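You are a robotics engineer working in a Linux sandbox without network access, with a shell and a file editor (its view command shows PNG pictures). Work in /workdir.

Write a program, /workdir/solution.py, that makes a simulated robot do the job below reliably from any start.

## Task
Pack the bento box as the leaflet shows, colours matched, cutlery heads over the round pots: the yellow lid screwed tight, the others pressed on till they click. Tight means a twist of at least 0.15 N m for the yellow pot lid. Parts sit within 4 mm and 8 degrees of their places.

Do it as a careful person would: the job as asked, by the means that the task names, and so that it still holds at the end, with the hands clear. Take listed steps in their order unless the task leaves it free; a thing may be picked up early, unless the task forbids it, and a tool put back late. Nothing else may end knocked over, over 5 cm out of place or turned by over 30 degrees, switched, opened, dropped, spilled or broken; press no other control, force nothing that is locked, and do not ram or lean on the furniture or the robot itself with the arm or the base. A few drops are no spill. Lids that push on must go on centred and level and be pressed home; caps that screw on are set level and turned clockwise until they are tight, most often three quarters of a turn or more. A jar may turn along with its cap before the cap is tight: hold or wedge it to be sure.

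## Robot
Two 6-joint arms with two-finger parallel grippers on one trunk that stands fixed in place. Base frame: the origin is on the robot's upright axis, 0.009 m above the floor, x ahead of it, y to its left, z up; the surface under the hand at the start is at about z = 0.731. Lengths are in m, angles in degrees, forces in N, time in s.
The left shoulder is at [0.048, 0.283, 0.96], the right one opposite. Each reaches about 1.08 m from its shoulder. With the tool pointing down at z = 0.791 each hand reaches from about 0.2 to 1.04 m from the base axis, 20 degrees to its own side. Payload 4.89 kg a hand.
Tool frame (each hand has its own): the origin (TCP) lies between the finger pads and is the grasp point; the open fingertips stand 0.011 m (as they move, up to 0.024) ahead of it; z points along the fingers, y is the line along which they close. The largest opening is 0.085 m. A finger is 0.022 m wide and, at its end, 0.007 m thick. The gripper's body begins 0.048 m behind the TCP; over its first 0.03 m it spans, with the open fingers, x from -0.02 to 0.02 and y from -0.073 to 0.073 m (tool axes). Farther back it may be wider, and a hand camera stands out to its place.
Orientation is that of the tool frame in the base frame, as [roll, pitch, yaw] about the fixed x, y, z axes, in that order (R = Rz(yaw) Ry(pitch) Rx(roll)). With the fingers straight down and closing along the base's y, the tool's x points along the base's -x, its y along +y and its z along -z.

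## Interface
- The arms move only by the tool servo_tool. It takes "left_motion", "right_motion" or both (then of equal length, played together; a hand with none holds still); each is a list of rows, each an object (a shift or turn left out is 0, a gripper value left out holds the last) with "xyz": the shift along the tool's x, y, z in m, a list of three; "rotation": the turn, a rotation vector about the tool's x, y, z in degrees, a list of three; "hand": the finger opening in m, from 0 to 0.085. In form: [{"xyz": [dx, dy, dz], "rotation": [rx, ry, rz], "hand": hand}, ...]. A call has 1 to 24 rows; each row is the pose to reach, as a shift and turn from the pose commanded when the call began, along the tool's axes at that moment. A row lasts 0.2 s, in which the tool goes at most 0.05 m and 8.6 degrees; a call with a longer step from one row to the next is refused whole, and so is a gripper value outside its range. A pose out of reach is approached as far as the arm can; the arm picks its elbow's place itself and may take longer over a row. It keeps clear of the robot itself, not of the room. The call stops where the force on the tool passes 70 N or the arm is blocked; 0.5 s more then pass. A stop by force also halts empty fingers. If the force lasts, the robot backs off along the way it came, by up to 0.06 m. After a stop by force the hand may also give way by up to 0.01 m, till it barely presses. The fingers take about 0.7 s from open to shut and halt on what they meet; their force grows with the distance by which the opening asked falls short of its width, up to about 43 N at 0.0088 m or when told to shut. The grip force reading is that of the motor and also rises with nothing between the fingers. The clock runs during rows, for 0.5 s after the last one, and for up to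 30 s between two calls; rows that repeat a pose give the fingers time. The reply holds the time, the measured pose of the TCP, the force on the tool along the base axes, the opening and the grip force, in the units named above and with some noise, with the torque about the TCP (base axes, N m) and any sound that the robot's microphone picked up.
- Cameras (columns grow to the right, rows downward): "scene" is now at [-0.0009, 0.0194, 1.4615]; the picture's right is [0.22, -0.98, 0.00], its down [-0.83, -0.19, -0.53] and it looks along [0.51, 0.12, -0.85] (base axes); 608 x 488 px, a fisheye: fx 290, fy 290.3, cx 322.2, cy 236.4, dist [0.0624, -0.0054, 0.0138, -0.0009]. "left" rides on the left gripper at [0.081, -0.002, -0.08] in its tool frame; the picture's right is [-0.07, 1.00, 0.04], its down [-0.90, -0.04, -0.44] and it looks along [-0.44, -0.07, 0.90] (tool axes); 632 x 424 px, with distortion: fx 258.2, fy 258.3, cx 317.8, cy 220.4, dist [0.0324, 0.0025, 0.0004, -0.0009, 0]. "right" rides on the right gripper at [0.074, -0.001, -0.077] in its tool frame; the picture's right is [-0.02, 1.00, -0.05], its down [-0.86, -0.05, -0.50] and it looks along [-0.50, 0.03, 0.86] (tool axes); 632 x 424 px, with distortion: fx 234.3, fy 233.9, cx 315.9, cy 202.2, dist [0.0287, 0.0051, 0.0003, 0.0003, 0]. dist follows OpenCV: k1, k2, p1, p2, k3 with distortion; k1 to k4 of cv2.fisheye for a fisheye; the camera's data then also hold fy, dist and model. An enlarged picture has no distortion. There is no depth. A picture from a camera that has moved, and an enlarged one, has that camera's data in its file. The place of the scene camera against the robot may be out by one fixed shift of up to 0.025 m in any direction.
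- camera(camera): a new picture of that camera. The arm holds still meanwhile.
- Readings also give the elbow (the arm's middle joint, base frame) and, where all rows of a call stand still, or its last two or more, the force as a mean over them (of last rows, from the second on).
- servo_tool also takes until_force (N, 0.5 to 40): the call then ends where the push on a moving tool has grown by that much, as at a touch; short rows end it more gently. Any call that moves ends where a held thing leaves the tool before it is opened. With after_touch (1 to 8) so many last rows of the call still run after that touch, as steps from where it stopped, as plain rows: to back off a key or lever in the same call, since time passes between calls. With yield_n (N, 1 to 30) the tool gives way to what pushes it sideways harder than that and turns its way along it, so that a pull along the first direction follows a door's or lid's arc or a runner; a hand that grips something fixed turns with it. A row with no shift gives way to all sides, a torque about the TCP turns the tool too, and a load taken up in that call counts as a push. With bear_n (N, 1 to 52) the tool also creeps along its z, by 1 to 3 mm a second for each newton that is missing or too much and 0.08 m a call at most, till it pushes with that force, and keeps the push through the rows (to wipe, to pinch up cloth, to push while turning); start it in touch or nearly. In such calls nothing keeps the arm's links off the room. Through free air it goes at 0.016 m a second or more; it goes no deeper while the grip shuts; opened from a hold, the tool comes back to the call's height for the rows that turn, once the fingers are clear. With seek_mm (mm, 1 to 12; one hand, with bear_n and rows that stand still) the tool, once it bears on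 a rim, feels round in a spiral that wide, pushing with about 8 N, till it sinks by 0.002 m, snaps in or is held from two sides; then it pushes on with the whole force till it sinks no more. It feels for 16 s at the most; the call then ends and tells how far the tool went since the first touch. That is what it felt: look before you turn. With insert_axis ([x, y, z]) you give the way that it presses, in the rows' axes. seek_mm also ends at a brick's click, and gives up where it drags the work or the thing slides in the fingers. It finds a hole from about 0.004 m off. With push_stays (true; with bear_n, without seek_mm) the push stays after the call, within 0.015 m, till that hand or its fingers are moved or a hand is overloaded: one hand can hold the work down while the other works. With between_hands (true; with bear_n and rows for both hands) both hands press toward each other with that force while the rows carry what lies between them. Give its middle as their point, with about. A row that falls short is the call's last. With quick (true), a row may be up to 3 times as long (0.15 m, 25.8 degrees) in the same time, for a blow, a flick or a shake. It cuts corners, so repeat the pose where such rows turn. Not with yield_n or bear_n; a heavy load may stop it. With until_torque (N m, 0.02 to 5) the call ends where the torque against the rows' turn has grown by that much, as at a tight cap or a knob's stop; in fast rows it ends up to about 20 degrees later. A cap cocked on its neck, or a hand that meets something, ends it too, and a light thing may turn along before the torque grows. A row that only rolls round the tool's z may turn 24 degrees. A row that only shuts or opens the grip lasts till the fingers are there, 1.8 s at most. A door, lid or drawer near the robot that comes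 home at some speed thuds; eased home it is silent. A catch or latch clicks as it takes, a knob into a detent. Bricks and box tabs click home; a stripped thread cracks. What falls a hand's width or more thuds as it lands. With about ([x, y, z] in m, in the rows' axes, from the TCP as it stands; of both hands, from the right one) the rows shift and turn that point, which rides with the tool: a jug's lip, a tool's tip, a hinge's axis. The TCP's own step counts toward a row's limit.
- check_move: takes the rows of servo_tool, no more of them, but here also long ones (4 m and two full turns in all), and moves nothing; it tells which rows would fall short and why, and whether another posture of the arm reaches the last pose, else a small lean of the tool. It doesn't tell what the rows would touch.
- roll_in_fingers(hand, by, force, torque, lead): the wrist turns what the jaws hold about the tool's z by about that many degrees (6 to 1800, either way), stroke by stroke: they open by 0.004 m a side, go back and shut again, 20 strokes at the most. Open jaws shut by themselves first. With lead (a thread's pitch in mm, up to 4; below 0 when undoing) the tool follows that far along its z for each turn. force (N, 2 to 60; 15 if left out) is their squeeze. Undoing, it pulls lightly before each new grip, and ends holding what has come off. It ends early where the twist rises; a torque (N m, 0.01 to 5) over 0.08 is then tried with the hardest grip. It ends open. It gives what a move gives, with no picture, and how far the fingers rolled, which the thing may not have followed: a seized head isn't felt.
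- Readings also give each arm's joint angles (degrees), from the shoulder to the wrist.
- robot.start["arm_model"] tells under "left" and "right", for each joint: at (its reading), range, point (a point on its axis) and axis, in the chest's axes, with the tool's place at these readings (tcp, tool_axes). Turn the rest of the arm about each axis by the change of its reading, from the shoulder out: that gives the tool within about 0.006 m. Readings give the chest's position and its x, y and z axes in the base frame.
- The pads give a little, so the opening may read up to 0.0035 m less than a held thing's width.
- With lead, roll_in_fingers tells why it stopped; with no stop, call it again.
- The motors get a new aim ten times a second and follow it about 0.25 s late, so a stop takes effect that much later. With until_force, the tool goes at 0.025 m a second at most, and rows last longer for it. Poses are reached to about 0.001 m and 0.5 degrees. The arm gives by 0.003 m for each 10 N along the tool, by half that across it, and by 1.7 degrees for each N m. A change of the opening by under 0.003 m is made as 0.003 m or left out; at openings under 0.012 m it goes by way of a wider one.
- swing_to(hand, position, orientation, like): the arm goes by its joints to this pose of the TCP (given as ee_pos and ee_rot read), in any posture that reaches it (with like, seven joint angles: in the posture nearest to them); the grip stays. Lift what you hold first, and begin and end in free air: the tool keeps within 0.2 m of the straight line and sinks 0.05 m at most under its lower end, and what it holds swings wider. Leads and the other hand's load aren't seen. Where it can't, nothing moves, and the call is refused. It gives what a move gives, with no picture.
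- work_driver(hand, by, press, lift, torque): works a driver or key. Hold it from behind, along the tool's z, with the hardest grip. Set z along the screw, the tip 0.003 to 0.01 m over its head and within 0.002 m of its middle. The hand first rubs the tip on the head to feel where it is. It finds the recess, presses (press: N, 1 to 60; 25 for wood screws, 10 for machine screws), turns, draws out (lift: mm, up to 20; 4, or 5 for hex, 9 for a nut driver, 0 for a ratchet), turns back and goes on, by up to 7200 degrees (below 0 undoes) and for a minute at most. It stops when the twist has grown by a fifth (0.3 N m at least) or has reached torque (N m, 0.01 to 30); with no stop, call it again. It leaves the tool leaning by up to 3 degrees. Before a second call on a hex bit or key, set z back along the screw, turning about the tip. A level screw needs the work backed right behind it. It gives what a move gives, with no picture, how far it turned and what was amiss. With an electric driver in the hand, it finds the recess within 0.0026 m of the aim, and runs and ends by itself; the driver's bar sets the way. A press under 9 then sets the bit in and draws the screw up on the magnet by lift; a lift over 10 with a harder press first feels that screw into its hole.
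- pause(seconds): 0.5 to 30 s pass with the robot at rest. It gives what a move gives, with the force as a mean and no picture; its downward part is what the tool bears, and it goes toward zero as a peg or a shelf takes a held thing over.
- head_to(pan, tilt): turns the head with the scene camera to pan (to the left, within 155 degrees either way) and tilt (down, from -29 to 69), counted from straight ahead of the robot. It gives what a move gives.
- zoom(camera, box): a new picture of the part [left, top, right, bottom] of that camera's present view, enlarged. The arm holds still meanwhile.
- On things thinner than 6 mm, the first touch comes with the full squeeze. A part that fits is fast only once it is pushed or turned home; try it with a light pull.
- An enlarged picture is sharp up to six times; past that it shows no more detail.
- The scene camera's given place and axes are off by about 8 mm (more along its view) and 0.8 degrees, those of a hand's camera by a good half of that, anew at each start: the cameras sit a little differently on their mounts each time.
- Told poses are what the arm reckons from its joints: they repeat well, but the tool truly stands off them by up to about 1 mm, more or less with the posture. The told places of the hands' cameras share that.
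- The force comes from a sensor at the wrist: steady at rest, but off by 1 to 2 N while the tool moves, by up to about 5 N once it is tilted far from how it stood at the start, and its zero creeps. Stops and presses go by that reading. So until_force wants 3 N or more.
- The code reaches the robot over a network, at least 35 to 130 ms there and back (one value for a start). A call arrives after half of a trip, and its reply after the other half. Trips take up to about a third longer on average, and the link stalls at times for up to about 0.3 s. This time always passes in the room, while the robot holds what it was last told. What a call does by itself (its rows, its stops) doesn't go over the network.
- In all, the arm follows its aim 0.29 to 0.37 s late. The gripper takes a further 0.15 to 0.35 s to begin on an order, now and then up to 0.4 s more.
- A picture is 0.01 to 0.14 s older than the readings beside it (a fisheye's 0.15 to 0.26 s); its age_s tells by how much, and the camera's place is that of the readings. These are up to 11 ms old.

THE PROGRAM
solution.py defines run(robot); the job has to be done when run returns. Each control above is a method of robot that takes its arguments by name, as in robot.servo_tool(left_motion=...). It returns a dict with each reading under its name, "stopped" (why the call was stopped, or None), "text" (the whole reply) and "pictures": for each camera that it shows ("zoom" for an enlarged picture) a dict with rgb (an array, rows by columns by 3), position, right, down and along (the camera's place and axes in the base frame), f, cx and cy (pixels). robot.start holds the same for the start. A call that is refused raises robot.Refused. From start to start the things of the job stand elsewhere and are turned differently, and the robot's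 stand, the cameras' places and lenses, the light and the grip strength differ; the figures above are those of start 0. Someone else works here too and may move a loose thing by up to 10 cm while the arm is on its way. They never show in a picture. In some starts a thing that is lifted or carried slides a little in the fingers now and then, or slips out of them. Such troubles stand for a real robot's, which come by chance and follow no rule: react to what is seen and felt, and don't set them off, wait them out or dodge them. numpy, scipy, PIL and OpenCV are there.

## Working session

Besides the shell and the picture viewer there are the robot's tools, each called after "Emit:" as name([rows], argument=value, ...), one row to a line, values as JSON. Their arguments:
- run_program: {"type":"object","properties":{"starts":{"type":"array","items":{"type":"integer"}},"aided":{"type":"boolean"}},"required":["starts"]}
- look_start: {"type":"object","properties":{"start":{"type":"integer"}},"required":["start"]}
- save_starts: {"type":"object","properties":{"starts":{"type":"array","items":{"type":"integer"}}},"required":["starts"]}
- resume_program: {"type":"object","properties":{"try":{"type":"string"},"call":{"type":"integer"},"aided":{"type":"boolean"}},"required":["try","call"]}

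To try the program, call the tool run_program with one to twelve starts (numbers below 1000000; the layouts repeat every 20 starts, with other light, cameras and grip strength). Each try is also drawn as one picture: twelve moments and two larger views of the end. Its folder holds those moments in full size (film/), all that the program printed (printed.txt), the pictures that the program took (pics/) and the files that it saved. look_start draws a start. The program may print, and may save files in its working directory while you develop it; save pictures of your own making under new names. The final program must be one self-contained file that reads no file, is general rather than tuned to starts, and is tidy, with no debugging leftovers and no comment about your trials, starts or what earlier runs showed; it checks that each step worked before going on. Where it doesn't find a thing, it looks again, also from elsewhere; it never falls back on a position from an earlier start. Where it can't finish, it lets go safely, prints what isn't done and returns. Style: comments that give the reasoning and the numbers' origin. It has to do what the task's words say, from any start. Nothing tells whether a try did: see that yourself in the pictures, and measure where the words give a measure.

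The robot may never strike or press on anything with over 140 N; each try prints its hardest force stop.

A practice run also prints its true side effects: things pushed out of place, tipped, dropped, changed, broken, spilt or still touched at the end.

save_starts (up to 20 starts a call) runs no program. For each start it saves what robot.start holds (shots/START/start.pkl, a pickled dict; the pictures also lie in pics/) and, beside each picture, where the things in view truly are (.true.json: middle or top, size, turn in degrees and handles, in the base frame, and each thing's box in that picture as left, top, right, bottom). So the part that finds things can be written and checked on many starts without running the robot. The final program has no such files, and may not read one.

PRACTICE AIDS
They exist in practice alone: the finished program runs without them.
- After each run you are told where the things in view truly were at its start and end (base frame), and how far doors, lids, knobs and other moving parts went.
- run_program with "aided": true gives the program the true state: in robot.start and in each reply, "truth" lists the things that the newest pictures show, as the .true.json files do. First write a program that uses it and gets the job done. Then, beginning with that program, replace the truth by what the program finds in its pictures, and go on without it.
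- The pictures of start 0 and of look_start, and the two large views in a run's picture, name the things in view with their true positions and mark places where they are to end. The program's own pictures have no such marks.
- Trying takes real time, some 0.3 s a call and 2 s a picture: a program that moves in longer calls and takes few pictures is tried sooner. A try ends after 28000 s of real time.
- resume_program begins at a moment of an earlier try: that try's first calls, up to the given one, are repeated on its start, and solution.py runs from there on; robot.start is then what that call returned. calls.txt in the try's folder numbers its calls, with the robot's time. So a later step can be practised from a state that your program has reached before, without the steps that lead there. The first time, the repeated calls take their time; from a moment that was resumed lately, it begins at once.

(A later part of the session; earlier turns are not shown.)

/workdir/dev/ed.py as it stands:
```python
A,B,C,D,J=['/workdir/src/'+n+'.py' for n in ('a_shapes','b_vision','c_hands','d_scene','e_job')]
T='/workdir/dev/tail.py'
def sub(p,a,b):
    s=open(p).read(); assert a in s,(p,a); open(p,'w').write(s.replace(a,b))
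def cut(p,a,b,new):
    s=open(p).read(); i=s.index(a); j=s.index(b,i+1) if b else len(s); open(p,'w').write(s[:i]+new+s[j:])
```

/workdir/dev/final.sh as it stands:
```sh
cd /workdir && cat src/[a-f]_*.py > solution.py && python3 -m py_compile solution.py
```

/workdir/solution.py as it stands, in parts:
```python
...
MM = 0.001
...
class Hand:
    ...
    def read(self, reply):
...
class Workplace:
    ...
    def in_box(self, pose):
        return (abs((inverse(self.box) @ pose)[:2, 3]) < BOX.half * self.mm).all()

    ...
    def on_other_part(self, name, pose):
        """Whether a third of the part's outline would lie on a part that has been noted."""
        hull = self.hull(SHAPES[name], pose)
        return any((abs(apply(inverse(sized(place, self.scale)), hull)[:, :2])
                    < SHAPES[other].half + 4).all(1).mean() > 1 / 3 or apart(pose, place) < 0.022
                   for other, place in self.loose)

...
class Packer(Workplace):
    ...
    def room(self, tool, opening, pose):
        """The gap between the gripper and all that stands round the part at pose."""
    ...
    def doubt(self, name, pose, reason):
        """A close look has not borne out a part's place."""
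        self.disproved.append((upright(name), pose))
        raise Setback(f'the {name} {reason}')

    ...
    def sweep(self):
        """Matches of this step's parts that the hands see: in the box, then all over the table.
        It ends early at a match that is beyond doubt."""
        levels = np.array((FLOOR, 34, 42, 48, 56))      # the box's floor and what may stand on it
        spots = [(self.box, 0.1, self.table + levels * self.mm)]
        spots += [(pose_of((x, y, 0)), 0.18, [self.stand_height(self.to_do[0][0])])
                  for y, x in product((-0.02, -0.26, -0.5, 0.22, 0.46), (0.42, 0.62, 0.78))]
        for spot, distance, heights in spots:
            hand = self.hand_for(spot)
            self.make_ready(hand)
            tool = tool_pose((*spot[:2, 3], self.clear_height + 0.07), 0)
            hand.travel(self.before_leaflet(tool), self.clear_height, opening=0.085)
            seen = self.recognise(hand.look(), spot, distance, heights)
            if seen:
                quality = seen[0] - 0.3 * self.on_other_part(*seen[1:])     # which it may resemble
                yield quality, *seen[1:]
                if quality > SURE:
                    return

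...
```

Emit:
run_program(starts=[268,269,270,271,272,273,274,275,276,277,278,279])

```text
start 268: the program ran to its end; ended at 1145 s after 605 calls; force stops 0; side effects: none; picture: runs/093_start268/film.png
truly, at the start (base frame, m): bento box middle [0.706, -0.012, 0.769], turned -85.0 degrees; ice pack middle [0.538, 0.021, 0.754], turned -3.0 degrees; divider middle [0.643, -0.569, 0.759], turned 92.0 degrees; divider middle [0.682, -0.567, 0.759], turned -88.0 degrees; lettuce tub middle [0.483, -0.189, 0.75], turned -19.0 degrees; mince tub middle [0.556, -0.296, 0.75], turned 81.0 degrees; salsa pot middle [0.753, -0.535, 0.75], turned -82.0 degrees; dressing pot middle [0.535, -0.117, 0.75], turned -11.0 degrees; travel fork middle [0.475, 0.049, 0.735], turned 77.0 degrees; travel spoon middle [0.425, 0.326, 0.735], turned 99.0 degrees; cutlery rest middle [0.499, 0.269, 0.738], turned -92.0 degrees; green tub lid middle [0.506, -0.379, 0.736], turned -17.0 degrees; brown tub lid middle [0.503, -0.532, 0.736], turned -93.0 degrees; red pot lid middle [0.712, -0.399, 0.736], turned -109.0 degrees; yellow pot lid middle [0.721, -0.284, 0.736], turned 34.0 degrees; bento lid middle [0.68, 0.31, 0.749], turned -94.0 degrees
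truly, at the end (base frame, m): bento box middle [0.708, -0.012, 0.769], turned -85.0 degrees; ice pack middle [0.709, -0.012, 0.758], turned -85.0 degrees; lettuce tub middle [0.748, 0.056, 0.755], turned -85.0 degrees; mince tub middle [0.656, 0.047, 0.755], turned -85.0 degrees; dressing pot middle [0.669, -0.079, 0.755], turned -17.0 degrees; cutlery rest middle [0.709, -0.012, 0.789], turned -85.0 degrees; red pot lid middle [0.76, -0.071, 0.773], turned -104.0 degrees; yellow pot lid middle [0.669, -0.079, 0.773], turned 179.0 degrees; bento lid middle [0.708, -0.012, 0.818], turned 95.0 degrees
the dressing pot is no longer where it was seen; trying again
left: [] calls 605 cpu 89

start 269: the program ran to its end; ended at 1105 s after 598 calls; force stops 0; side effects: none; picture: runs/093_start269/film.png
truly, at the start (base frame, m): bento box middle [0.649, -0.123, 0.771], turned -98.0 degrees; ice pack middle [0.48, 0.03, 0.758], turned -161.0 degrees; divider middle [0.463, -0.553, 0.763], turned -74.0 degrees; divider middle [0.431, -0.562, 0.763], turned -74.0 degrees; lettuce tub middle [0.784, -0.225, 0.755], turned -91.0 degrees; mince tub middle [0.699, -0.355, 0.755], turned -72.0 degrees; salsa pot middle [0.443, -0.354, 0.755], turned -75.0 degrees; dressing pot middle [0.705, -0.429, 0.755], turned 114.0 degrees; travel fork middle [0.459, -0.161, 0.742], turned -115.0 degrees; travel spoon middle [0.478, 0.338, 0.742], turned -81.0 degrees; cutlery rest middle [0.53, 0.232, 0.744], turned -116.0 degrees; green tub lid middle [0.519, -0.319, 0.743], turned 10.0 degrees; brown tub lid middle [0.541, -0.406, 0.743], turned -79.0 degrees; red pot lid middle [0.863, -0.431, 0.743], turned -157.0 degrees; yellow pot lid middle [0.593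, -0.595, 0.743], turned -141.0 degrees; bento lid middle [0.736, 0.219, 0.754], turned -123.0 degrees
truly, at the end (base frame, m): bento box middle [0.652, -0.121, 0.771], turned -98.0 degrees; ice pack middle [0.653, -0.121, 0.762], turned -98.0 degrees; lettuce tub middle [0.699, -0.072, 0.759], turned -98.0 degrees; mince tub middle [0.62, -0.061, 0.759], turned 82.0 degrees; travel fork middle [0.665, -0.122, 0.794], turned -98.0 degrees; travel spoon middle [0.639, -0.117, 0.794], turned -98.0 degrees; cutlery rest middle [0.652, -0.12, 0.789], turned -98.0 degrees; red pot lid middle [0.683, -0.18, 0.775], turned 150.0 degrees; bento lid middle [0.652, -0.121, 0.814], turned -98.0 degrees; divider rack middle [0.447, -0.557, 0.746], turned 106.0 degrees
the fork is no longer where it was seen; trying again
left: [] calls 598 cpu 66

start 270: the program ran to its end; ended at 1178 s after 642 calls; force stops 0; side effects: none; picture: runs/093_start270/film.png
truly, at the start (base frame, m): bento box middle [0.481, 0.038, 0.787], turned -84.0 degrees; ice pack middle [0.326, 0.045, 0.772], turned -4.0 degrees; divider middle [0.509, -0.191, 0.777], turned 118.0 degrees; divider middle [0.543, -0.173, 0.777], turned 118.0 degrees; lettuce tub middle [0.637, -0.342, 0.769], turned -44.0 degrees; mince tub middle [0.264, -0.214, 0.769], turned -111.0 degrees; salsa pot middle [0.509, -0.462, 0.769], turned -159.0 degrees; dressing pot middle [0.324, -0.104, 0.769], turned -84.0 degrees; travel fork middle [0.361, 0.534, 0.753], turned 11.0 degrees; travel spoon middle [0.273, 0.128, 0.753], turned -99.0 degrees; cutlery rest middle [0.419, 0.305, 0.756], turned -58.0 degrees; green tub lid middle [0.537, -0.366, 0.754], turned -100.0 degrees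; brown tub lid middle [0.383, -0.479, 0.754], turned -12.0 degrees; red pot lid middle [0.399, -0.304, 0.754], turned -135.0 degrees; yellow pot lid middle [0.354, -0.181, 0.754], turned -108.0 degrees; bento lid middle [0.614, 0.366, 0.768], turned 56.0 degrees
truly, at the end (base frame, m): bento box middle [0.483, 0.041, 0.787], turned -83.0 degrees; divider middle [0.476, 0.103, 0.776], turned 96.0 degrees; divider middle [0.489, -0.022, 0.776], turned 97.0 degrees; lettuce tub middle [0.521, 0.109, 0.773], turned -84.0 degrees; cutlery rest middle [0.484, 0.041, 0.807], turned -83.0 degrees; bento lid middle [0.483, 0.041, 0.836], turned -83.0 degrees; divider rack middle [0.526, -0.182, 0.758], turned -62.0 degrees
the dressing pot slipped in the fingers; trying again
the mince tub slipped in the fingers; trying again
the dressing pot does not go in; trying again
left: [] calls 642 cpu 90

start 271: the program ran to its end; ended at 1102 s after 595 calls; force stops 0; side effects: none; picture: runs/093_start271/film.png
truly, at the start (base frame, m): bento box middle [0.571, 0.138, 0.783], turned 8.0 degrees; ice pack middle [0.347, 0.139, 0.768], turned -155.0 degrees; divider middle [0.573, -0.13, 0.774], turned 88.0 degrees; divider middle [0.613, -0.12, 0.774], turned 87.0 degrees; lettuce tub middle [0.511, -0.238, 0.765], turned 147.0 degrees; mince tub middle [0.382, -0.059, 0.765], turned 88.0 degrees; salsa pot middle [0.389, -0.35, 0.765], turned -16.0 degrees; dressing pot middle [0.661, -0.042, 0.765], turned -9.0 degrees; travel fork middle [0.278, 0.462, 0.749], turned -93.0 degrees; travel spoon middle [0.326, 0.314, 0.749], turned 99.0 degrees; cutlery rest middle [0.412, 0.426, 0.752], turned -88.0 degrees; green tub lid middle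 [0.359, -0.184, 0.75], turned 109.0 degrees; brown tub lid middle [0.492, -0.106, 0.75], turned 75.0 degrees; red pot lid middle [0.692, -0.205, 0.75], turned 78.0 degrees; yellow pot lid middle [0.464, -0.385, 0.75], turned -92.0 degrees; bento lid middle [0.589, 0.409, 0.764], turned -90.0 degrees
truly, at the end (base frame, m): bento box middle [0.571, 0.14, 0.783], turned 8.0 degrees; divider middle [0.51, 0.132, 0.772], turned 8.0 degrees; divider middle [0.635, 0.149, 0.772], turned 7.0 degrees; mince tub middle [0.515, 0.085, 0.769], turned 8.0 degrees; dressing pot middle [0.642, 0.103, 0.769], turned -95.0 degrees; cutlery rest middle [0.571, 0.139, 0.804], turned 8.0 degrees; brown tub lid middle [0.515, 0.085, 0.787], turned 8.0 degrees; red pot lid middle [0.628, 0.194, 0.787], turned -4.0 degrees; bento lid middle [0.571, 0.14, 0.833], turned -172.0 degrees
the fork has to be set down for another grasp; trying again
left: [] calls 595 cpu 65

start 272: the program ran to its end; ended at 1131 s after 606 calls; force stops 0; side effects: none; picture: runs/093_start272/film.png
truly, at the start (base frame, m): bento box middle [0.62, 0.082, 0.77], turned 18.0 degrees; ice pack middle [0.41, -0.021, 0.755], turned 13.0 degrees; divider middle [0.502, -0.219, 0.76], turned 141.0 degrees; divider middle [0.526, -0.189, 0.76], turned 141.0 degrees; lettuce tub middle [0.649, -0.153, 0.751], turned -82.0 degrees; mince tub middle [0.564, -0.105, 0.751], turned 48.0 degrees; salsa pot middle [0.731, -0.116, 0.751], turned -93.0 degrees; dressing pot middle [0.72, -0.032, 0.751], turned 43.0 degrees; travel fork middle [0.393, 0.192, 0.736], turned -85.0 degrees; travel spoon middle [0.342, 0.445, 0.736], turned 97.0 degrees; cutlery rest middle [0.469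, 0.326, 0.738], turned -74.0 degrees; green tub lid middle [0.794, -0.189, 0.737], turned -148.0 degrees; brown tub lid middle [0.823, -0.364, 0.737], turned 2.0 degrees; red pot lid middle [0.609, -0.481, 0.737], turned 117.0 degrees; yellow pot lid middle [0.648, -0.257, 0.737], turned -103.0 degrees; bento lid middle [0.627, 0.4, 0.75], turned 99.0 degrees
truly, at the end (base frame, m): bento box middle [0.621, 0.083, 0.77], turned 19.0 degrees; ice pack middle [0.622, 0.083, 0.759], turned 19.0 degrees; divider middle [0.682, 0.104, 0.759], turned -161.0 degrees; divider middle [0.563, 0.064, 0.759], turned -162.0 degrees; lettuce tub middle [0.547, 0.107, 0.756], turned 19.0 degrees; mince tub middle [0.576, 0.019, 0.756], turned 19.0 degrees; salsa pot middle [0.667, 0.147, 0.756], turned -133.0 degrees; dressing pot middle [0.697, 0.06, 0.756], turned 31.0 degrees; travel fork middle [0.616, 0.098, 0.796], turned 18.0 degrees; travel spoon middle [0.626, 0.069, 0.796], turned 18.0 degrees; cutlery rest middle [0.622, 0.084, 0.79], turned 19.0 degrees; green tub lid middle [0.547, 0.107, 0.774], turned -161.0 degrees; brown tub lid middle [0.576, 0.019, 0.774], turned 18.0 degrees; yellow pot lid middle [0.697, 0.06, 0.774], turned -78.0 degrees; bento lid middle [0.621, 0.083, 0.819], turned -161.0 degrees
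the salsa pot is no longer where it was seen; trying again
the spoon has to be set down for another grasp; trying again
left: [] calls 606 cpu 93

start 273: the program ran to its end; ended at 999 s after 563 calls; force stops 0; side effects: none; picture: runs/093_start273/film.png
truly, at the start (base frame, m): bento box middle [0.647, 0.074, 0.777], turned -65.0 degrees; ice pack middle [0.472, 0.232, 0.764], turned 10.0 degrees; divider middle [0.653, -0.121, 0.764], turned 75.0 degrees; divider middle [0.709, -0.117, 0.769], turned 74.0 degrees; lettuce tub middle [0.49, -0.274, 0.761], turned 54.0 degrees; mince tub middle [0.775, 0.118, 0.761], turned 90.0 degrees; salsa pot middle [0.513, -0.169, 0.761], turned 82.0 degrees; dressing pot middle [0.777, -0.119, 0.761], turned -56.0 degrees; travel fork middle [0.662, 0.24, 0.747], turned -3.0 degrees; travel spoon middle [0.465, 0.477, 0.747], turned 79.0 degrees; cutlery rest middle [0.522, 0.39, 0.75], turned -94.0 degrees; green tub lid middle [0.513, -0.348, 0.748], turned 23.0 degrees; brown tub lid middle [0.704, -0.287, 0.748], turned 105.0 degrees; red pot lid middle [0.469, 0.024, 0.748], turned 120.0 degrees; yellow pot lid middle [0.625, -0.411, 0.748], turned 12.0 degrees; bento lid middle [0.725, 0.428, 0.76], turned 57.0 degrees
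truly, at the end (base frame, m): bento box middle [0.651, 0.077, 0.777], turned -65.0 degrees; ice pack middle [0.652, 0.077, 0.768], turned 114.0 degrees; divider middle [0.629, 0.127, 0.768], turned -65.0 degrees; divider middle [0.675, 0.026, 0.768], turned -66.0 degrees; mince tub middle [0.591, 0.111, 0.765], turned -65.0 degrees; dressing pot middle [0.638, 0.009, 0.765], turned -38.0 degrees; travel fork middle [0.664, 0.083, 0.801], turned -65.0 degrees; travel spoon middle [0.64, 0.071, 0.801], turned -66.0 degrees; cutlery rest middle [0.652, 0.076, 0.795], turned -66.0 degrees; red pot lid middle [0.712, 0.043, 0.781], turned 144.0 degrees; bento lid middle [0.651, 0.077, 0.821], turned -65.0 degrees
left: [] calls 563 cpu 69

start 274: the program ran to its end; ended at 1238 s after 654 calls; force stops 0; side effects: none; picture: runs/093_start274/film.png
truly, at the start (base frame, m): bento box middle [0.587, 0.004, 0.766], turned -8.0 degrees; ice pack middle [0.397, -0.012, 0.752], turned -176.0 degrees; divider middle [0.529, 0.179, 0.757], turned -169.0 degrees; divider middle [0.507, 0.226, 0.752], turned -169.0 degrees; lettuce tub middle [0.644, -0.168, 0.75], turned 60.0 degrees; mince tub middle [0.382, -0.204, 0.75], turned -103.0 degrees; salsa pot middle [0.606, -0.264, 0.75], turned -141.0 degrees; dressing pot middle [0.754, -0.341, 0.75], turned 151.0 degrees; travel fork middle [0.369, 0.324, 0.736], turned 91.0 degrees; travel spoon middle [0.402, 0.131, 0.736], turned 40.0 degrees; cutlery rest middle [0.446, 0.334, 0.738], turned -95.0 degrees; green tub lid middle [0.427, -0.483, 0.737], turned 113.0 degrees; brown tub lid middle [0.516, -0.302, 0.737], turned 40.0 degrees; red pot lid middle [0.367, -0.345, 0.737], turned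 16.0 degrees; yellow pot lid middle [0.589, -0.352, 0.737], turned 15.0 degrees; bento lid middle [0.638, 0.416, 0.749], turned -78.0 degrees
truly, at the end (base frame, m): bento box middle [0.589, 0.004, 0.766], turned -8.0 degrees; divider middle [0.534, 0.012, 0.756], turned 171.0 degrees; divider middle [0.645, -0.005, 0.756], turned 172.0 degrees; cutlery rest middle [0.589, 0.003, 0.784], turned -8.0 degrees; bento lid middle [0.589, 0.004, 0.81], turned -8.0 degrees
the salsa pot does not go in; trying again
the dressing pot slipped in the fingers; trying again
the fallen dressing pot has to be set down for another grasp; trying again
the box lid slipped in the fingers; trying again
left: [] calls 654 cpu 145

start 275: the program ran to its end; ended at 1297 s after 682 calls; force stops 0; side effects: none; picture: runs/093_start275/film.png
truly, at the start (base frame, m): bento box middle [0.645, 0.052, 0.772], turned 83.0 degrees; ice pack middle [0.413, 0.005, 0.757], turned 128.0 degrees; divider middle [0.398, -0.168, 0.762], turned -86.0 degrees; divider middle [0.361, -0.171, 0.762], turned -86.0 degrees; lettuce tub middle [0.558, -0.218, 0.754], turned 81.0 degrees; mince tub middle [0.514, -0.323, 0.754], turned 19.0 degrees; salsa pot middle [0.634, -0.112, 0.754], turned -5.0 degrees; dressing pot middle [0.521, -0.113, 0.754], turned -144.0 degrees; travel fork middle [0.396, 0.225, 0.739], turned -86.0 degrees; travel spoon middle [0.491, 0.502, 0.739], turned 10.0 degrees; cutlery rest middle [0.504, 0.336, 0.741], turned -102.0 degrees; green tub lid middle [0.684, -0.399, 0.74], turned 75.0 degrees; brown tub lid middle [0.323, -0.37, 0.74], turned -54.0 degrees; red pot lid middle [0.711, -0.24, 0.74], turned -42.0 degrees; yellow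 pot lid middle [0.501, -0.422, 0.74], turned -98.0 degrees; bento lid middle [0.681, 0.332, 0.753], turned -100.0 degrees
truly, at the end (base frame, m): bento box middle [0.649, 0.053, 0.772], turned 83.0 degrees; ice pack middle [0.648, 0.054, 0.761], turned 83.0 degrees; divider middle [0.656, 0.115, 0.761], turned 83.0 degrees; lettuce tub middle [0.597, -0.002, 0.758], turned 83.0 degrees; salsa pot middle [0.613, 0.12, 0.758], turned -71.0 degrees; dressing pot middle [0.702, 0.109, 0.758], turned -152.0 degrees; travel fork middle [0.634, 0.054, 0.797], turned 84.0 degrees; travel spoon middle [0.664, 0.05, 0.797], turned 83.0 degrees; cutlery rest middle [0.649, 0.052, 0.791], turned 83.0 degrees; red pot lid middle [0.613, 0.12, 0.776], turned -49.0 degrees; bento lid middle [0.649, 0.053, 0.82], turned -97.0 degrees
the divider slipped in the fingers; trying again
the divider has to be set down for another grasp; trying again
the mince tub is no longer where it was seen; trying again
the brown lid has to be set down for another grasp; trying again
left: [] calls 682 cpu 102

start 276: the program ran to its end; ended at 1094 s after 601 calls; force stops 0; side effects: none; picture: runs/093_start276/film.png
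truly, at the start (base frame, m): bento box middle [0.516, 0.04, 0.768], turned 79.0 degrees; ice pack middle [0.667, -0.011, 0.754], turned -172.0 degrees; divider middle [0.641, -0.17, 0.759], turned 97.0 degrees; divider middle [0.678, -0.165, 0.759], turned 97.0 degrees; lettuce tub middle [0.388, -0.131, 0.751], turned -82.0 degrees; mince tub middle [0.846, -0.26, 0.751], turned -160.0 degrees; salsa pot middle [0.556, -0.26, 0.751], turned -98.0 degrees; dressing pot middle [0.454, -0.427, 0.751], turned 109.0 degrees; travel fork middle [0.389, 0.484, 0.736], turned -70.0 degrees; travel spoon middle [0.396, 0.198, 0.736], turned -84.0 degrees; cutlery rest middle [0.486, 0.314, 0.738], turned -95.0 degrees; green tub lid middle [0.484, -0.185, 0.737], turned -103.0 degrees; brown tub lid middle [0.674, -0.33, 0.737], turned -47.0 degrees; red pot lid middle [0.507, -0.354, 0.737], turned -93.0 degrees; yellow pot lid middle [0.58, -0.177, 0.737], turned -151.0 degrees; bento lid middle [0.663, 0.387, 0.75], turned -94.0 degrees
truly, at the end (base frame, m): bento box middle [0.517, 0.039, 0.768], turned 79.0 degrees; ice pack middle [0.519, 0.04, 0.758], turned -101.0 degrees; cutlery rest middle [0.518, 0.039, 0.787], turned 79.0 degrees; bento lid middle [0.517, 0.039, 0.815], turned -101.0 degrees
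the ice pack is no longer where it was seen; trying again
left: [] calls 601 cpu 61

start 277: the program ran to its end; ended at 1218 s after 686 calls; force stops 0; side effects: none; picture: runs/093_start277/film.png
truly, at the start (base frame, m): bento box middle [0.604, -0.027, 0.784], turned -8.0 degrees; ice pack middle [0.39, -0.081, 0.77], turned -143.0 degrees; divider middle [0.638, -0.278, 0.775], turned 122.0 degrees; divider middle [0.67, -0.259, 0.775], turned 122.0 degrees; lettuce tub middle [0.517, -0.269, 0.767], turned -78.0 degrees; mince tub middle [0.326, -0.298, 0.767], turned -48.0 degrees; salsa pot middle [0.483, -0.44, 0.767], turned 44.0 degrees; dressing pot middle [0.361, -0.424, 0.767], turned -156.0 degrees; travel fork middle [0.375, 0.35, 0.752], turned 78.0 degrees; travel spoon middle [0.33, 0.104, 0.752], turned -89.0 degrees; cutlery rest middle [0.461, 0.242, 0.754], turned -98.0 degrees; green tub lid middle [0.568, -0.393, 0.753], turned -85.0 degrees; brown tub lid middle [0.41, -0.268, 0.753], turned -65.0 degrees; red pot lid middle [0.559, -0.578, 0.753], turned -57.0 degrees; yellow pot lid middle [0.766, -0.399, 0.753], turned -86.0 degrees; bento lid middle [0.658, 0.295, 0.766], turned 163.0 degrees
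truly, at the end (base frame, m): bento box middle [0.607, -0.026, 0.784], turned -7.0 degrees; divider middle [0.667, -0.034, 0.774], turned 173.0 degrees; divider middle [0.549, -0.019, 0.774], turned 172.0 degrees; lettuce tub middle [0.553, 0.025, 0.771], turned -8.0 degrees; cutlery rest middle [0.607, -0.026, 0.803], turned -7.0 degrees; green tub lid middle [0.553, 0.025, 0.788], turned -7.0 degrees; brown tub lid middle [0.542, -0.062, 0.788], turned -8.0 degrees; yellow pot lid middle [0.662, -0.077, 0.788], turned 77.0 degrees; bento lid middle [0.607, -0.026, 0.831], turned 173.0 degrees
the dressing pot is no longer where it was seen; trying again
the salsa pot slipped in the fingers; trying again
the cutlery rest slipped in the fingers; trying again
the cutlery rest is not seen in its place; trying again
the cutlery rest has to be set down for another grasp; trying again
left: [] calls 686 cpu 106

start 278: the program ran to its end; ended at 1165 s after 647 calls; force stops 0; side effects: none; picture: runs/093_start278/film.png
truly, at the start (base frame, m): bento box middle [0.584, 0.051, 0.776], turned -3.0 degrees; ice pack middle [0.299, 0.088, 0.762], turned 175.0 degrees; divider middle [0.369, -0.16, 0.762], turned 88.0 degrees; divider middle [0.425, -0.145, 0.767], turned 89.0 degrees; lettuce tub middle [0.477, -0.071, 0.759], turned -16.0 degrees; mince tub middle [0.537, -0.16, 0.759], turned -61.0 degrees; salsa pot middle [0.505, -0.339, 0.759], turned 162.0 degrees; dressing pot middle [0.495, -0.26, 0.759], turned -136.0 degrees; travel fork middle [0.318, 0.411, 0.745], turned 99.0 degrees; travel spoon middle [0.343, 0.185, 0.745], turned 98.0 degrees; cutlery rest middle [0.418, 0.112, 0.747], turned 96.0 degrees; green tub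 lid middle [0.694, -0.116, 0.746], turned -150.0 degrees; brown tub lid middle [0.409, -0.263, 0.746], turned -154.0 degrees; red pot lid middle [0.691, -0.347, 0.746], turned 36.0 degrees; yellow pot lid middle [0.331, -0.119, 0.746], turned -92.0 degrees; bento lid middle [0.576, 0.387, 0.758], turned 61.0 degrees
truly, at the end (base frame, m): bento box middle [0.587, 0.052, 0.776], turned -3.0 degrees; green tub lid middle [0.532, 0.096, 0.779], turned 177.0 degrees; bento lid middle [0.587, 0.052, 0.82], turned -3.0 degrees
the salsa pot is no longer where it was seen; trying again
the red lid slipped in the fingers; trying again
the brown lid slipped in the fingers; trying again
the cutlery rest slipped in the fingers; trying again
the fork has to be set down for another grasp; trying again
left: [] calls 647 cpu 80

start 279: the program ran to its end; ended at 1186 s after 622 calls; force stops 0; side effects: none; picture: runs/093_start279/film.png
truly, at the start (base frame, m): bento box middle [0.533, -0.032, 0.774], turned -116.0 degrees; ice pack middle [0.37, -0.041, 0.76], turned 7.0 degrees; divider middle [0.601, -0.225, 0.765], turned 105.0 degrees; divider middle [0.641, -0.227, 0.765], turned 105.0 degrees; lettuce tub middle [0.671, -0.099, 0.757], turned -119.0 degrees; mince tub middle [0.384, -0.485, 0.757], turned 168.0 degrees; salsa pot middle [0.43, -0.588, 0.757], turned 99.0 degrees; dressing pot middle [0.833, -0.335, 0.757], turned -148.0 degrees; travel fork middle [0.351, 0.167, 0.742], turned -57.0 degrees; travel spoon middle [0.328, 0.404, 0.742], turned 95.0 degrees; cutlery rest middle [0.408, 0.275, 0.745], turned -85.0 degrees; green tub lid middle [0.444, -0.356, 0.743], turned -140.0 degrees; brown tub lid middle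 [0.389, -0.223, 0.743], turned 94.0 degrees; red pot lid middle [0.67, -0.335, 0.743], turned -152.0 degrees; yellow pot lid middle [0.665, -0.444, 0.743], turned -54.0 degrees; bento lid middle [0.62, 0.329, 0.756], turned 111.0 degrees
truly, at the end (base frame, m): bento box middle [0.536, -0.03, 0.774], turned -117.0 degrees; ice pack middle [0.537, -0.03, 0.764], turned 63.0 degrees; divider middle [0.511, -0.082, 0.764], turned -117.0 degrees; divider middle [0.563, 0.022, 0.764], turned -116.0 degrees; lettuce tub middle [0.602, 0.003, 0.761], turned -117.0 degrees; dressing pot middle [0.471, -0.064, 0.761], turned 101.0 degrees; travel fork middle [0.551, -0.035, 0.799], turned -117.0 degrees; cutlery rest middle [0.537, -0.03, 0.793], turned -117.0 degrees; green tub lid middle [0.602, 0.003, 0.778], turned -117.0 degrees; brown tub lid middle [0.524, 0.042, 0.778], turned -117.0 degrees; red pot lid middle [0.548, -0.103, 0.778], turned -178.0 degrees; yellow pot lid middle [0.471, -0.064, 0.778], turned 144.0 degrees; bento lid middle [0.536, -0.03, 0.821], turned -117.0 degrees
the fork is no longer where it was seen; trying again
the spoon has to be set down for another grasp; trying again
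left: [] calls 622 cpu 66
```

```bash
cd /workdir && python3 dev/last.py 093; for d in runs/093_start2*; do echo -n "${d##*start}: "; grep -E '^== lean' $d/detail.txt | sed 's/== lean //; s/ lid//' | tr '\n' ';'; echo -n " clicks $(grep -cE 'heard:.*(click|snap)' $d/detail.txt)"; echo " tight: $(grep "screw<stroke" $d/detail.txt | grep until_torque | tail -1 | grep -oE "until_torque': [0-9.]+|T \[[^]]*\]" | tr '\n' ' ')"; done
```

```text
268: yellow 4.8;yellow 3.5;yellow 2.0;yellow 1.0;yellow 0.0;red 1.3;green 1.1;brown 1.3;fork 0.1;spoon 0.2;box 2.7; clicks 4 tight: until_torque': 0.24 T [-0.10 0.19 -0.02] 
269: yellow 4.7;yellow 3.5;yellow 2.3;yellow 1.4;yellow 0.4;yellow 0.1;green 1.4;brown 1.3;red 1.3;fork -0.2;spoon -0.3;box 2.1; clicks 4 tight: until_torque': 0.24 T [0.00 0.03 -0.02] 
270: red 1.4;yellow 5.0;yellow 3.6;yellow 2.5;yellow 1.1;yellow 0.4;brown 1.2;green 1.3;fork 0.4;spoon 0.3;box 3.0; clicks 4 tight: until_torque': 0.24 T [-0.14 0.02 -0.03] 
271: red 1.4;yellow 4.4;yellow 3.0;yellow 1.9;yellow 0.5;yellow 0.3;green 1.4;brown 1.4;spoon -0.1;fork -0.1;box 2.8; clicks 4 tight: until_torque': 0.24 T [-0.04 -0.03 -0.03] 
272: yellow 5.6;yellow 4.2;yellow 2.8;yellow 1.5;yellow 0.4;red 1.4;brown 1.6;green 1.4;fork -0.2;spoon -0.0;box 2.8; clicks 4 tight: until_torque': 0.24 T [-0.22 0.11 -0.01] 
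273: red 1.8;yellow 4.3;yellow 2.9;yellow 1.9;yellow 0.7;yellow 0.2;green 1.3;brown 1.3;spoon 0.4;fork 0.4;box 3.3; clicks 4 tight: until_torque': 0.24 T [0.04 0.05 -0.03] 
274: yellow 3.5;yellow 2.3;yellow 1.1;yellow 0.3;red 1.4;brown 1.4;green 1.3;spoon -0.0;fork 0.3;box 2.5; clicks 4 tight: until_torque': 0.24 T [-0.11 0.17 -0.04] 
275: red 1.1;yellow 4.4;yellow 3.3;yellow 2.1;yellow 0.7;yellow 0.3;green 1.3;brown 1.5;spoon 0.6;fork 0.6;box 3.0; clicks 4 tight: until_torque': 0.24 T [-0.06 -0.01 -0.01] 
276: red 1.5;yellow 5.1;yellow 3.9;yellow 2.5;yellow 1.2;yellow 0.5;brown 1.6;green 1.6;fork 0.0;spoon -0.1;box 2.8; clicks 4 tight: until_torque': 0.24 T [0.10 0.03 -0.03] 
277: red 1.4;yellow 5.2;yellow 4.0;yellow 2.9;yellow 1.5;yellow 0.4;yellow 0.4;brown 1.7;green 1.4;fork 0.0;spoon 0.0;box 2.6; clicks 4 tight: until_torque': 0.24 T [0.06 0.12 -0.03] 
278: yellow 3.4;yellow 2.3;yellow 0.9;yellow 0.3;green 1.4;brown 1.2;red 1.4;spoon 0.3;fork 0.1;box 2.6; clicks 4 tight: until_torque': 0.24 T [-0.12 0.06 -0.04] 
279: red 1.3;yellow 4.0;yellow 2.8;yellow 1.7;yellow 0.3;yellow 0.2;green 1.0;brown 1.2;fork 0.4;spoon 0.4;box 2.9; clicks 4 tight: until_torque': 0.24 T [-0.02 -0.12 -0.03] 
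```

View /tmp/m.png

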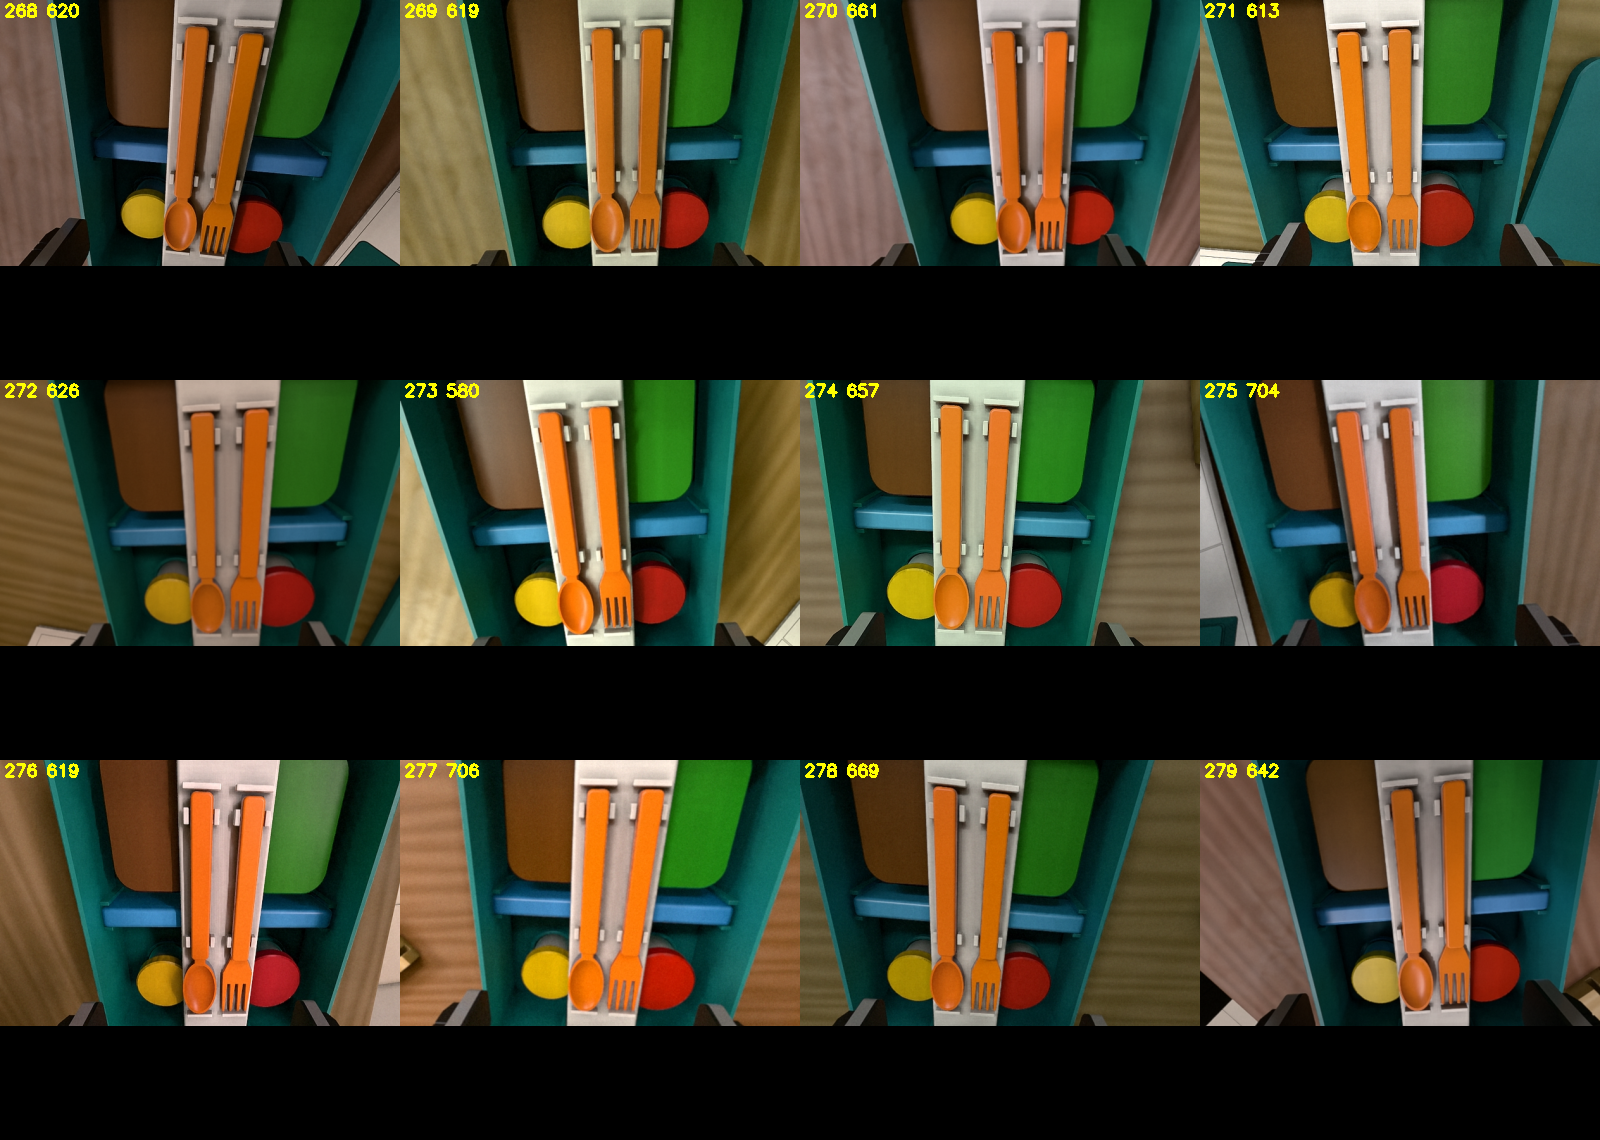

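```bash
cd /workdir && for d in runs/093_start2*; do grep "screw<stroke" $d/detail.txt | grep until_torque | tail -1 | sed -E 's/.* w [0-9.]+\/[0-9]+ //' | cut -c1-170; done; cat dev/torq.py | head -20; for s in 274 270; do echo "-- $s"; grep -E '^(==|!!!!)' runs/093_start$s/detail.txt | grep -B9 -A4 'does not go in' | cut -c1-130; done
```

```text
stopped in row 3 (right hand): the torque grew by the amount asked; the commanded pose is now the measured one
stopped in row 3 (right hand): the torque grew by the amount asked; the commanded pose is now the measured one
stopped in row 3 (right hand): the torque grew by the amount asked; the commanded pose is now the measured one
stopped in row 3 (right hand): the torque grew by the amount asked; the commanded pose is now the measured one
stopped in row 3 (right hand): the torque grew by the amount asked; the commanded pose is now the measured one
stopped in row 3 (right hand): the torque grew by the amount asked; the commanded pose is now the measured one
stopped in row 3 (right hand): the torque grew by the amount asked; the commanded pose is now the measured one
stopped in row 3 (right hand): the torque grew by the amount asked; the commanded pose is now the measured one
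stopped in row 3 (right hand): the torque grew by the amount asked; the commanded pose is now the measured one
stopped in row 3 (right hand): the torque grew by the amount asked; the commanded pose is now the measured one
stopped in row 3 (right hand): the torque grew by the amount asked; the commanded pose is now the measured one
stopped in row 3 (right hand): the torque grew by the amount asked; the commanded pose is now the measured one
import glob,re,sys,numpy as np,collections
R=collections.defaultdict(list)
def P(l):
    m=re.search(r'p \[(.*?)\] \[(.*?)\] F \[(.*?)\] T \[(.*?)\]',l); return [np.array(g.split(),float) for g in m.groups()]
for d in sorted(sum((glob.glob('/workdir/runs/%s_start*/detail.txt'%a) for a in sys.argv[1:]),[])):
    for l in open(d):
        if ' move<set_in' in l: h=P(l); fs=[]
        if 'feel<lower<set_in' in l: fs.append(P(l))
        m=re.match(r'== lower (spoon|fork|cutlery rest) (\w+) off \[(\S+) (\S+) (\S+)\]',l)
        if m and fs:
            for k,f in enumerate(fs[1:]):
                a=np.radians(f[1][2]-180); ty=(f[3]-h[3])[:2]@(-np.sin(a),np.cos(a))
                last=k==len(fs)-2
                R[m[1],m[2]=='True' and last].append((round(-float(m[5])+f[0][2]-fs[-1][0][2],1),int(100*ty)))
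            fs=[]
for k,r in R.items():
    if k[0]!='cutlery rest': print(k,' '.join('%.1f:%d'%x for x in sorted(r) if x[0]<6.5))
-- 274
==== state 143 left [['lettuce tub', 'mince tub', 'salsa pot', 'dressing pot']] cpu 85
== approach salsa pot [605.6 -263.6 731.1] -0.0 merit 8.6 room 21.3
== held salsa pot seen [-0.7 0.2 -5.5] tilt 0.2
== lower salsa pot False off [-0.4 -0.3 4.3] [0.2 0.0 0.2]
== held salsa pot seen [-0.1 0.3 -5.0] tilt 0.2
== lower salsa pot False off [-0.1 0.1 4.7] [-0.1 0.0 -0.1]
== held salsa pot seen [0.1 -0.1 -5.1] tilt 0.1
== lower salsa pot False off [-0.2 -0.3 5.0] [-0.1 0.0 -0.1]
== lower salsa pot False off [0.1 -0.2 5.2] [0.0 -0.3 0.1]
!!!! 186 the salsa pot does not go in; trying again
== approach dressing pot [753.4 -341.5 731.1] -0.0 merit 8.6 room 43.7
!!!! 203 the dressing pot slipped in the fingers; trying again
== approach salsa pot [605.9 -263.6 731.1] -0.0 merit 8.6 room 21.0
== held salsa pot seen [-0.2 0.2 0.9] tilt 0.1
-- 270
==== state 270 left [['dressing pot']] cpu 81
== approach dressing pot [443.6 -28.0 747.5] -0.0 merit 3.8 room 1.7
== held dressing pot seen [1.9 0.3 -3.3] tilt 0.4
== lower dressing pot False off [-0.5 0.2 4.4] [-0.1 -0.2 0.0]
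== held dressing pot seen [0.1 0.2 -3.2] tilt 0.2
== lower dressing pot False off [-0.0 0.0 4.5] [-0.0 -0.2 0.0]
== held dressing pot seen [-0.2 -0.1 -3.5] tilt 0.4
== lower dressing pot False off [-0.3 -0.0 4.5] [0.1 -0.1 0.0]
== lower dressing pot True off [-0.1 -0.0 0.0] [-0.0 0.1 -0.2]
!!!! 312 the dressing pot does not go in; trying again
== approach dressing pot [443.1 -27.5 747.5] -0.0 merit 3.4 room 1.3
== held dressing pot seen [-0.4 0.5 0.2] tilt 0.0
== lower dressing pot True off [-0.3 0.1 0.9] [-0.0 -0.1 -0.2]
==== state 342 left [['green lid', 'brown lid', 'red lid', 'yellow lid']] cpu 82
```

```bash
cd /workdir && diff -u /tmp/src_086/e_job.py src/e_job.py; sed -n '/def best_grasp/,/return max(grasps/p' src/e_job.py
```

```text
--- /tmp/src_086/e_job.py	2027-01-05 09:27:53.348813845 +0000
+++ src/e_job.py	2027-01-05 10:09:37.571651473 +0000
@@ -112,8 +112,10 @@
 
     def gap(self, name, pose, place):
         """The level gap to all other things if the part at pose lay at place instead."""
-        middles = [other[:3, 3] for _, other in self.loose] + [self.box[:3, 3]]
-        points = apply(inverse(place), np.vstack([self.obstacles(pose), middles]))
+        things = [(SHAPES[other], spot) for other, spot in self.loose] + [(BOX, self.box)]
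+        insides = [apply(sized(spot, self.scale), shape.hull * share)
+                   for shape, spot in things for share in (0, 1 / 3, 2 / 3)]
+        points = apply(inverse(place), np.vstack([self.obstacles(pose), *insides]))
         return (abs(points[:, :2]) - SHAPES[name].half * self.mm).max(1).min()
 
     def best_grasp(self, name, pose):
@@ -130,16 +132,20 @@
         # The camera allows the hand a lean of 30 degrees toward it and 60 away from it, which
         # makes the quarter turn that sets a fallen part upright.
         fallen = 'fallen' in name
-        lean = pivoted((0.011, 0, tip_reach(width)), (0, -30 * fallen, 0))
+        leans = [pivoted((0.011, 0, tip_reach(width)), (0, -30 * fallen, 0))]
+        # Under a part that is propped up, one finger can go deeper, to lean off the box's wall.
+        if self.in_box(pose) and tilt_of(pose) > 10 and not fallen:
+            leans += [pivoted((0, side * width / 2, tip_reach(width)), (-15 * side, 0, 0))
+                      @ pose_of((0, 0, 2 * MM)) for side in (-1, 1)]
         turns = range(-180, 180, shape.symmetry if fallen else 180 if shape.symmetry else 15)
-        for along, tip, turn in product(part.along, tips, turns):
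+        for along, tip, turn, lean in product(part.along, tips, turns, leans):
             grip = tool_pose((along * self.mm, 0, tip + tip_reach(width)), turn) @ lean
             tools = [pose @ grip @ self.in_frame(part.offset, 0, 0)]
             if shape.symmetry == 360 and name == upright(name):
                 tools.append(self.box @ self.place_of(name) @ grip)
             # Costs are in metres of room.  Slight ones: a second-best spot, a camera toward the
             # leaflet, a flipped wrist, a grasp that has failed.  What a joint forbids costs 1.
-            cost = (MM * (part.along.index(along) + tips.index(tip))
+            cost = (MM * (part.along.index(along) + tips.index(tip) + 2 * (lean is not leans[0]))
                     + 2 * MM * (yaw_of(tools[0]) / 180) ** 2
                     + 3 * MM * hand.is_near(tools[0]) + (hand.distance(tools[0]) > REACH)
                     + sum(abs(wrap(hand.wrist(tool) + 180 * (hand.is_near(tool) != hand.flipped)))
@@ -149,7 +155,8 @@
                                     for tool in self.failed_grasps))
             # The jaws open 6 mm a side wider than the part, or 3.5 mm where it is cramped, but
             # never to under 12 mm, where they would first open wider.  5 mm of room are plenty.
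-            for play in (0.012, 0.007) if width > 0.01 else (0.012,):
+            plays = (0.012, 0.007) if lean is leans[0] else (0.007,)
+            for play in plays if width > 0.01 else (0.012,):
                 merit = min(self.room(tools[0], width + play, pose), 0.005) + 0.3 * play - cost
                 grasps.append((merit, hand, tools[0], width + play))
         return max(grasps, key=lambda grasp: grasp[0])
@@ -172,12 +179,16 @@
         self.hide_packed([picture])
         found = [rated(name, *match) for name, z in product(self.ways(), heights)
                  for match in self.find(name, picture, around(pose, distance), z)]
-        if all(quality <= FOUND for quality, _, _ in found):
+        # A divider that seems to stand in the box may be the edge of one that leans there.
+        if all(quality <= FOUND or name == 'divider' and self.in_box(place)
+               for quality, name, place in found):
+            guesses = [entry[1:] for entry in found if entry[0] > 0.15]
+            guesses += [(name, pose) for name in self.ways() if tilt_of(pose) > 3]
             fits = [(name, *fit_askew(SHAPES[name], self.scale, picture, place))
-                    for quality, name, place in found if quality > 0.15]
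-            found = [rated(name, quality - 0.15, place) for name, quality, place in fits
-                     if self.hull(SHAPES[name], place)[:, 2].min() > self.table - 8 * MM
-                     and tilt_of(place) < 40]
+                    for name, place in guesses]
+            found += [rated(name, quality - min(1 - quality, 0.15), place)
+                      for name, quality, place in fits
+                      if self.underside(name, place) > self.table - 8 * MM and tilt_of(place) < 40]
         found = sorted((entry for entry in found if entry[0] > FOUND), key=lambda entry: entry[0])
         if not found:
             return None
@@ -223,8 +234,9 @@
             hand.travel(self.before_leaflet(tool), self.clear_height, opening=0.085)
             seen = self.recognise(hand.look(), spot, distance, heights)
             if seen:
-                yield seen
-                if seen[0] > SURE:
+                quality = seen[0] - 0.3 * self.on_other_part(*seen[1:])     # which it may resemble
+                yield quality, *seen[1:]
+                if quality > SURE:
                     return
 
     def look_about(self):
@@ -327,10 +339,14 @@
         if abs(level - seen)[2, 3] > 3 * MM:
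             seen = level
         tool = pose_of((seen - pose)[:3, 3]) @ tool
-        if met or hand.feel(tool, step=3 * MM) or not self.grips(hand, name):
+        # A finger that brushes the box's wall stops the hand, though the box gives way to it.
+        tries = 3 if self.in_box(pose) else 0 if met else 1
+        if all(hand.feel(tool, step=3 * MM) for _ in range(tries)) or not self.grips(hand, name):
             self.failed_grasps.append(tool)
             hand.fingers(opening)
-            if top < self.table + 15 * self.mm and self.room(tool, opening, pose) < 2 * MM:
+            # Not in the box, which is so light that it would be dragged along.
+            flat = top < self.table + 15 * self.mm and not self.in_box(pose)
+            if flat and self.room(tool, opening, pose) < 2 * MM:
                 self.drag_clear(hand, name, pose)
             raise Setback(f'the fingers did not get round the {name}')
         self.forget(pose)
@@ -343,8 +359,7 @@
         return seen
 
     def lift(self, hand, name, pose):
-        underside = self.hull(SHAPES[name], pose)[:, 2].min()
-        above = raised(hand.aim, self.carry_height(name) - underside)
+        above = raised(hand.aim, self.carry_height(name) - self.underside(name, pose))
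         hand.rise(0.02, step=0.006)
         hand.move(above, self.before_leaflet(above, SHAPES[name].half), step=0.015)
 
    def best_grasp(self, name, pose):
        """(merit, hand, tool pose, opening) of the grasp with the most room."""
        part, shape = PARTS[name], SHAPES[name]
        width = part.width * self.mm
        over_rim = self.table + BOX_HEIGHT * self.mm - KNUCKLE - pose[2, 3]
        low, high = np.multiply(part.tips, self.mm)
        if name in COLOUR_OF:
            low = max(low, over_rim - FLOOR * self.mm)
        tips = [low, np.clip(over_rim, low, high)]
        hand = self.hand_for(pose)
        grasps = []
        # The camera allows the hand a lean of 30 degrees toward it and 60 away from it, which
        # makes the quarter turn that sets a fallen part upright.
        fallen = 'fallen' in name
        leans = [pivoted((0.011, 0, tip_reach(width)), (0, -30 * fallen, 0))]
        # Under a part that is propped up, one finger can go deeper, to lean off the box's wall.
        if self.in_box(pose) and tilt_of(pose) > 10 and not fallen:
            leans += [pivoted((0, side * width / 2, tip_reach(width)), (-15 * side, 0, 0))
                      @ pose_of((0, 0, 2 * MM)) for side in (-1, 1)]
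        turns = range(-180, 180, shape.symmetry if fallen else 180 if shape.symmetry else 15)
        for along, tip, turn, lean in product(part.along, tips, turns, leans):
            grip = tool_pose((along * self.mm, 0, tip + tip_reach(width)), turn) @ lean
            tools = [pose @ grip @ self.in_frame(part.offset, 0, 0)]
            if shape.symmetry == 360 and name == upright(name):
                tools.append(self.box @ self.place_of(name) @ grip)
            # Costs are in metres of room.  Slight ones: a second-best spot, a camera toward the
            # leaflet, a flipped wrist, a grasp that has failed.  What a joint forbids costs 1.
            cost = (MM * (part.along.index(along) + tips.index(tip) + 2 * (lean is not leans[0]))
                    + 2 * MM * (yaw_of(tools[0]) / 180) ** 2
                    + 3 * MM * hand.is_near(tools[0]) + (hand.distance(tools[0]) > REACH)
                    + sum(abs(wrap(hand.wrist(tool) + 180 * (hand.is_near(tool) != hand.flipped)))
                          > WRIST_RANGE for tool in tools)
                    + 10 * MM * sum(apart(tool, tools[0]) < 4 * MM
                                    and abs(turn_between(tool, tools[0])[2]) < 20
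                                    for tool in self.failed_grasps))
            # The jaws open 6 mm a side wider than the part, or 3.5 mm where it is cramped, but
            # never to under 12 mm, where they would first open wider.  5 mm of room are plenty.
            plays = (0.012, 0.007) if lean is leans[0] else (0.007,)
            for play in plays if width > 0.01 else (0.012,):
                merit = min(self.room(tools[0], width + play, pose), 0.005) + 0.3 * play - cost
                grasps.append((merit, hand, tools[0], width + play))
        return max(grasps, key=lambda grasp: grasp[0])
```

```bash
cd /workdir && python3 - <<'E'
exec(open('/workdir/dev/ed.py').read())
sub(J,'''        # Under a part that is propped up, one finger can go deeper, to lean off the box's wall.
''','''        # Beside a part that is propped up, one finger can go deeper, so the hand can lean off the
        # box's wall: at 15 degrees only the fingertip needs room, and friction still holds.
''')
sub(J,'''            # Costs are in metres of room.  Slight ones: a second-best spot, a camera toward the
            # leaflet, a flipped wrist, a grasp that has failed.  What a joint forbids costs 1.
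''','''            # Costs are in metres of room.  Slight ones: a second-best spot or lean, a camera toward
            # the leaflet, a flipped wrist, a grasp that has failed.  What a joint forbids costs 1.
''')
sub(J,'''        """The level gap to all other things if the part at pose lay at place instead."""
''','''        """The level gap to all other things if the part at pose lay at place instead.  Their
        insides count too, as a small part would fit within the outline of a large one."""
''')
sub(J,'''            # Not in the box, which is so light that it would be dragged along.
            flat = top < self.table + 15 * self.mm and not self.in_box(pose)
            if flat and self.room(tool, opening, pose) < 2 * MM:
''','''            # Only a flat part on the table can be dragged; the light box would be dragged along.
            slides = top < self.table + 15 * self.mm and not self.in_box(pose)
            if slides and self.room(tool, opening, pose) < 2 * MM:
''')
sub(J,'''        It ends early at a match that is beyond doubt."""
''','''        One on another part may be just that part's edge.  It ends early at one beyond doubt."""
''')
sub(J,'''self.on_other_part(*seen[1:])     # which it may resemble
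''','''self.on_other_part(*seen[1:])
''')
E
awk 'length>100' src/*.py; sh dev/final.sh && cp solution.py /tmp/solution_094_final.py && wc -l solution.py; grep -nEi 'open\(|pickle|truth|/workdir|det\(|start [0-9]|trial|earlier run|debug' solution.py; python3 -m pyflakes solution.py 2>&1 | head
```

```text
2064 solution.py
python3.13: No module named pyflakes
```

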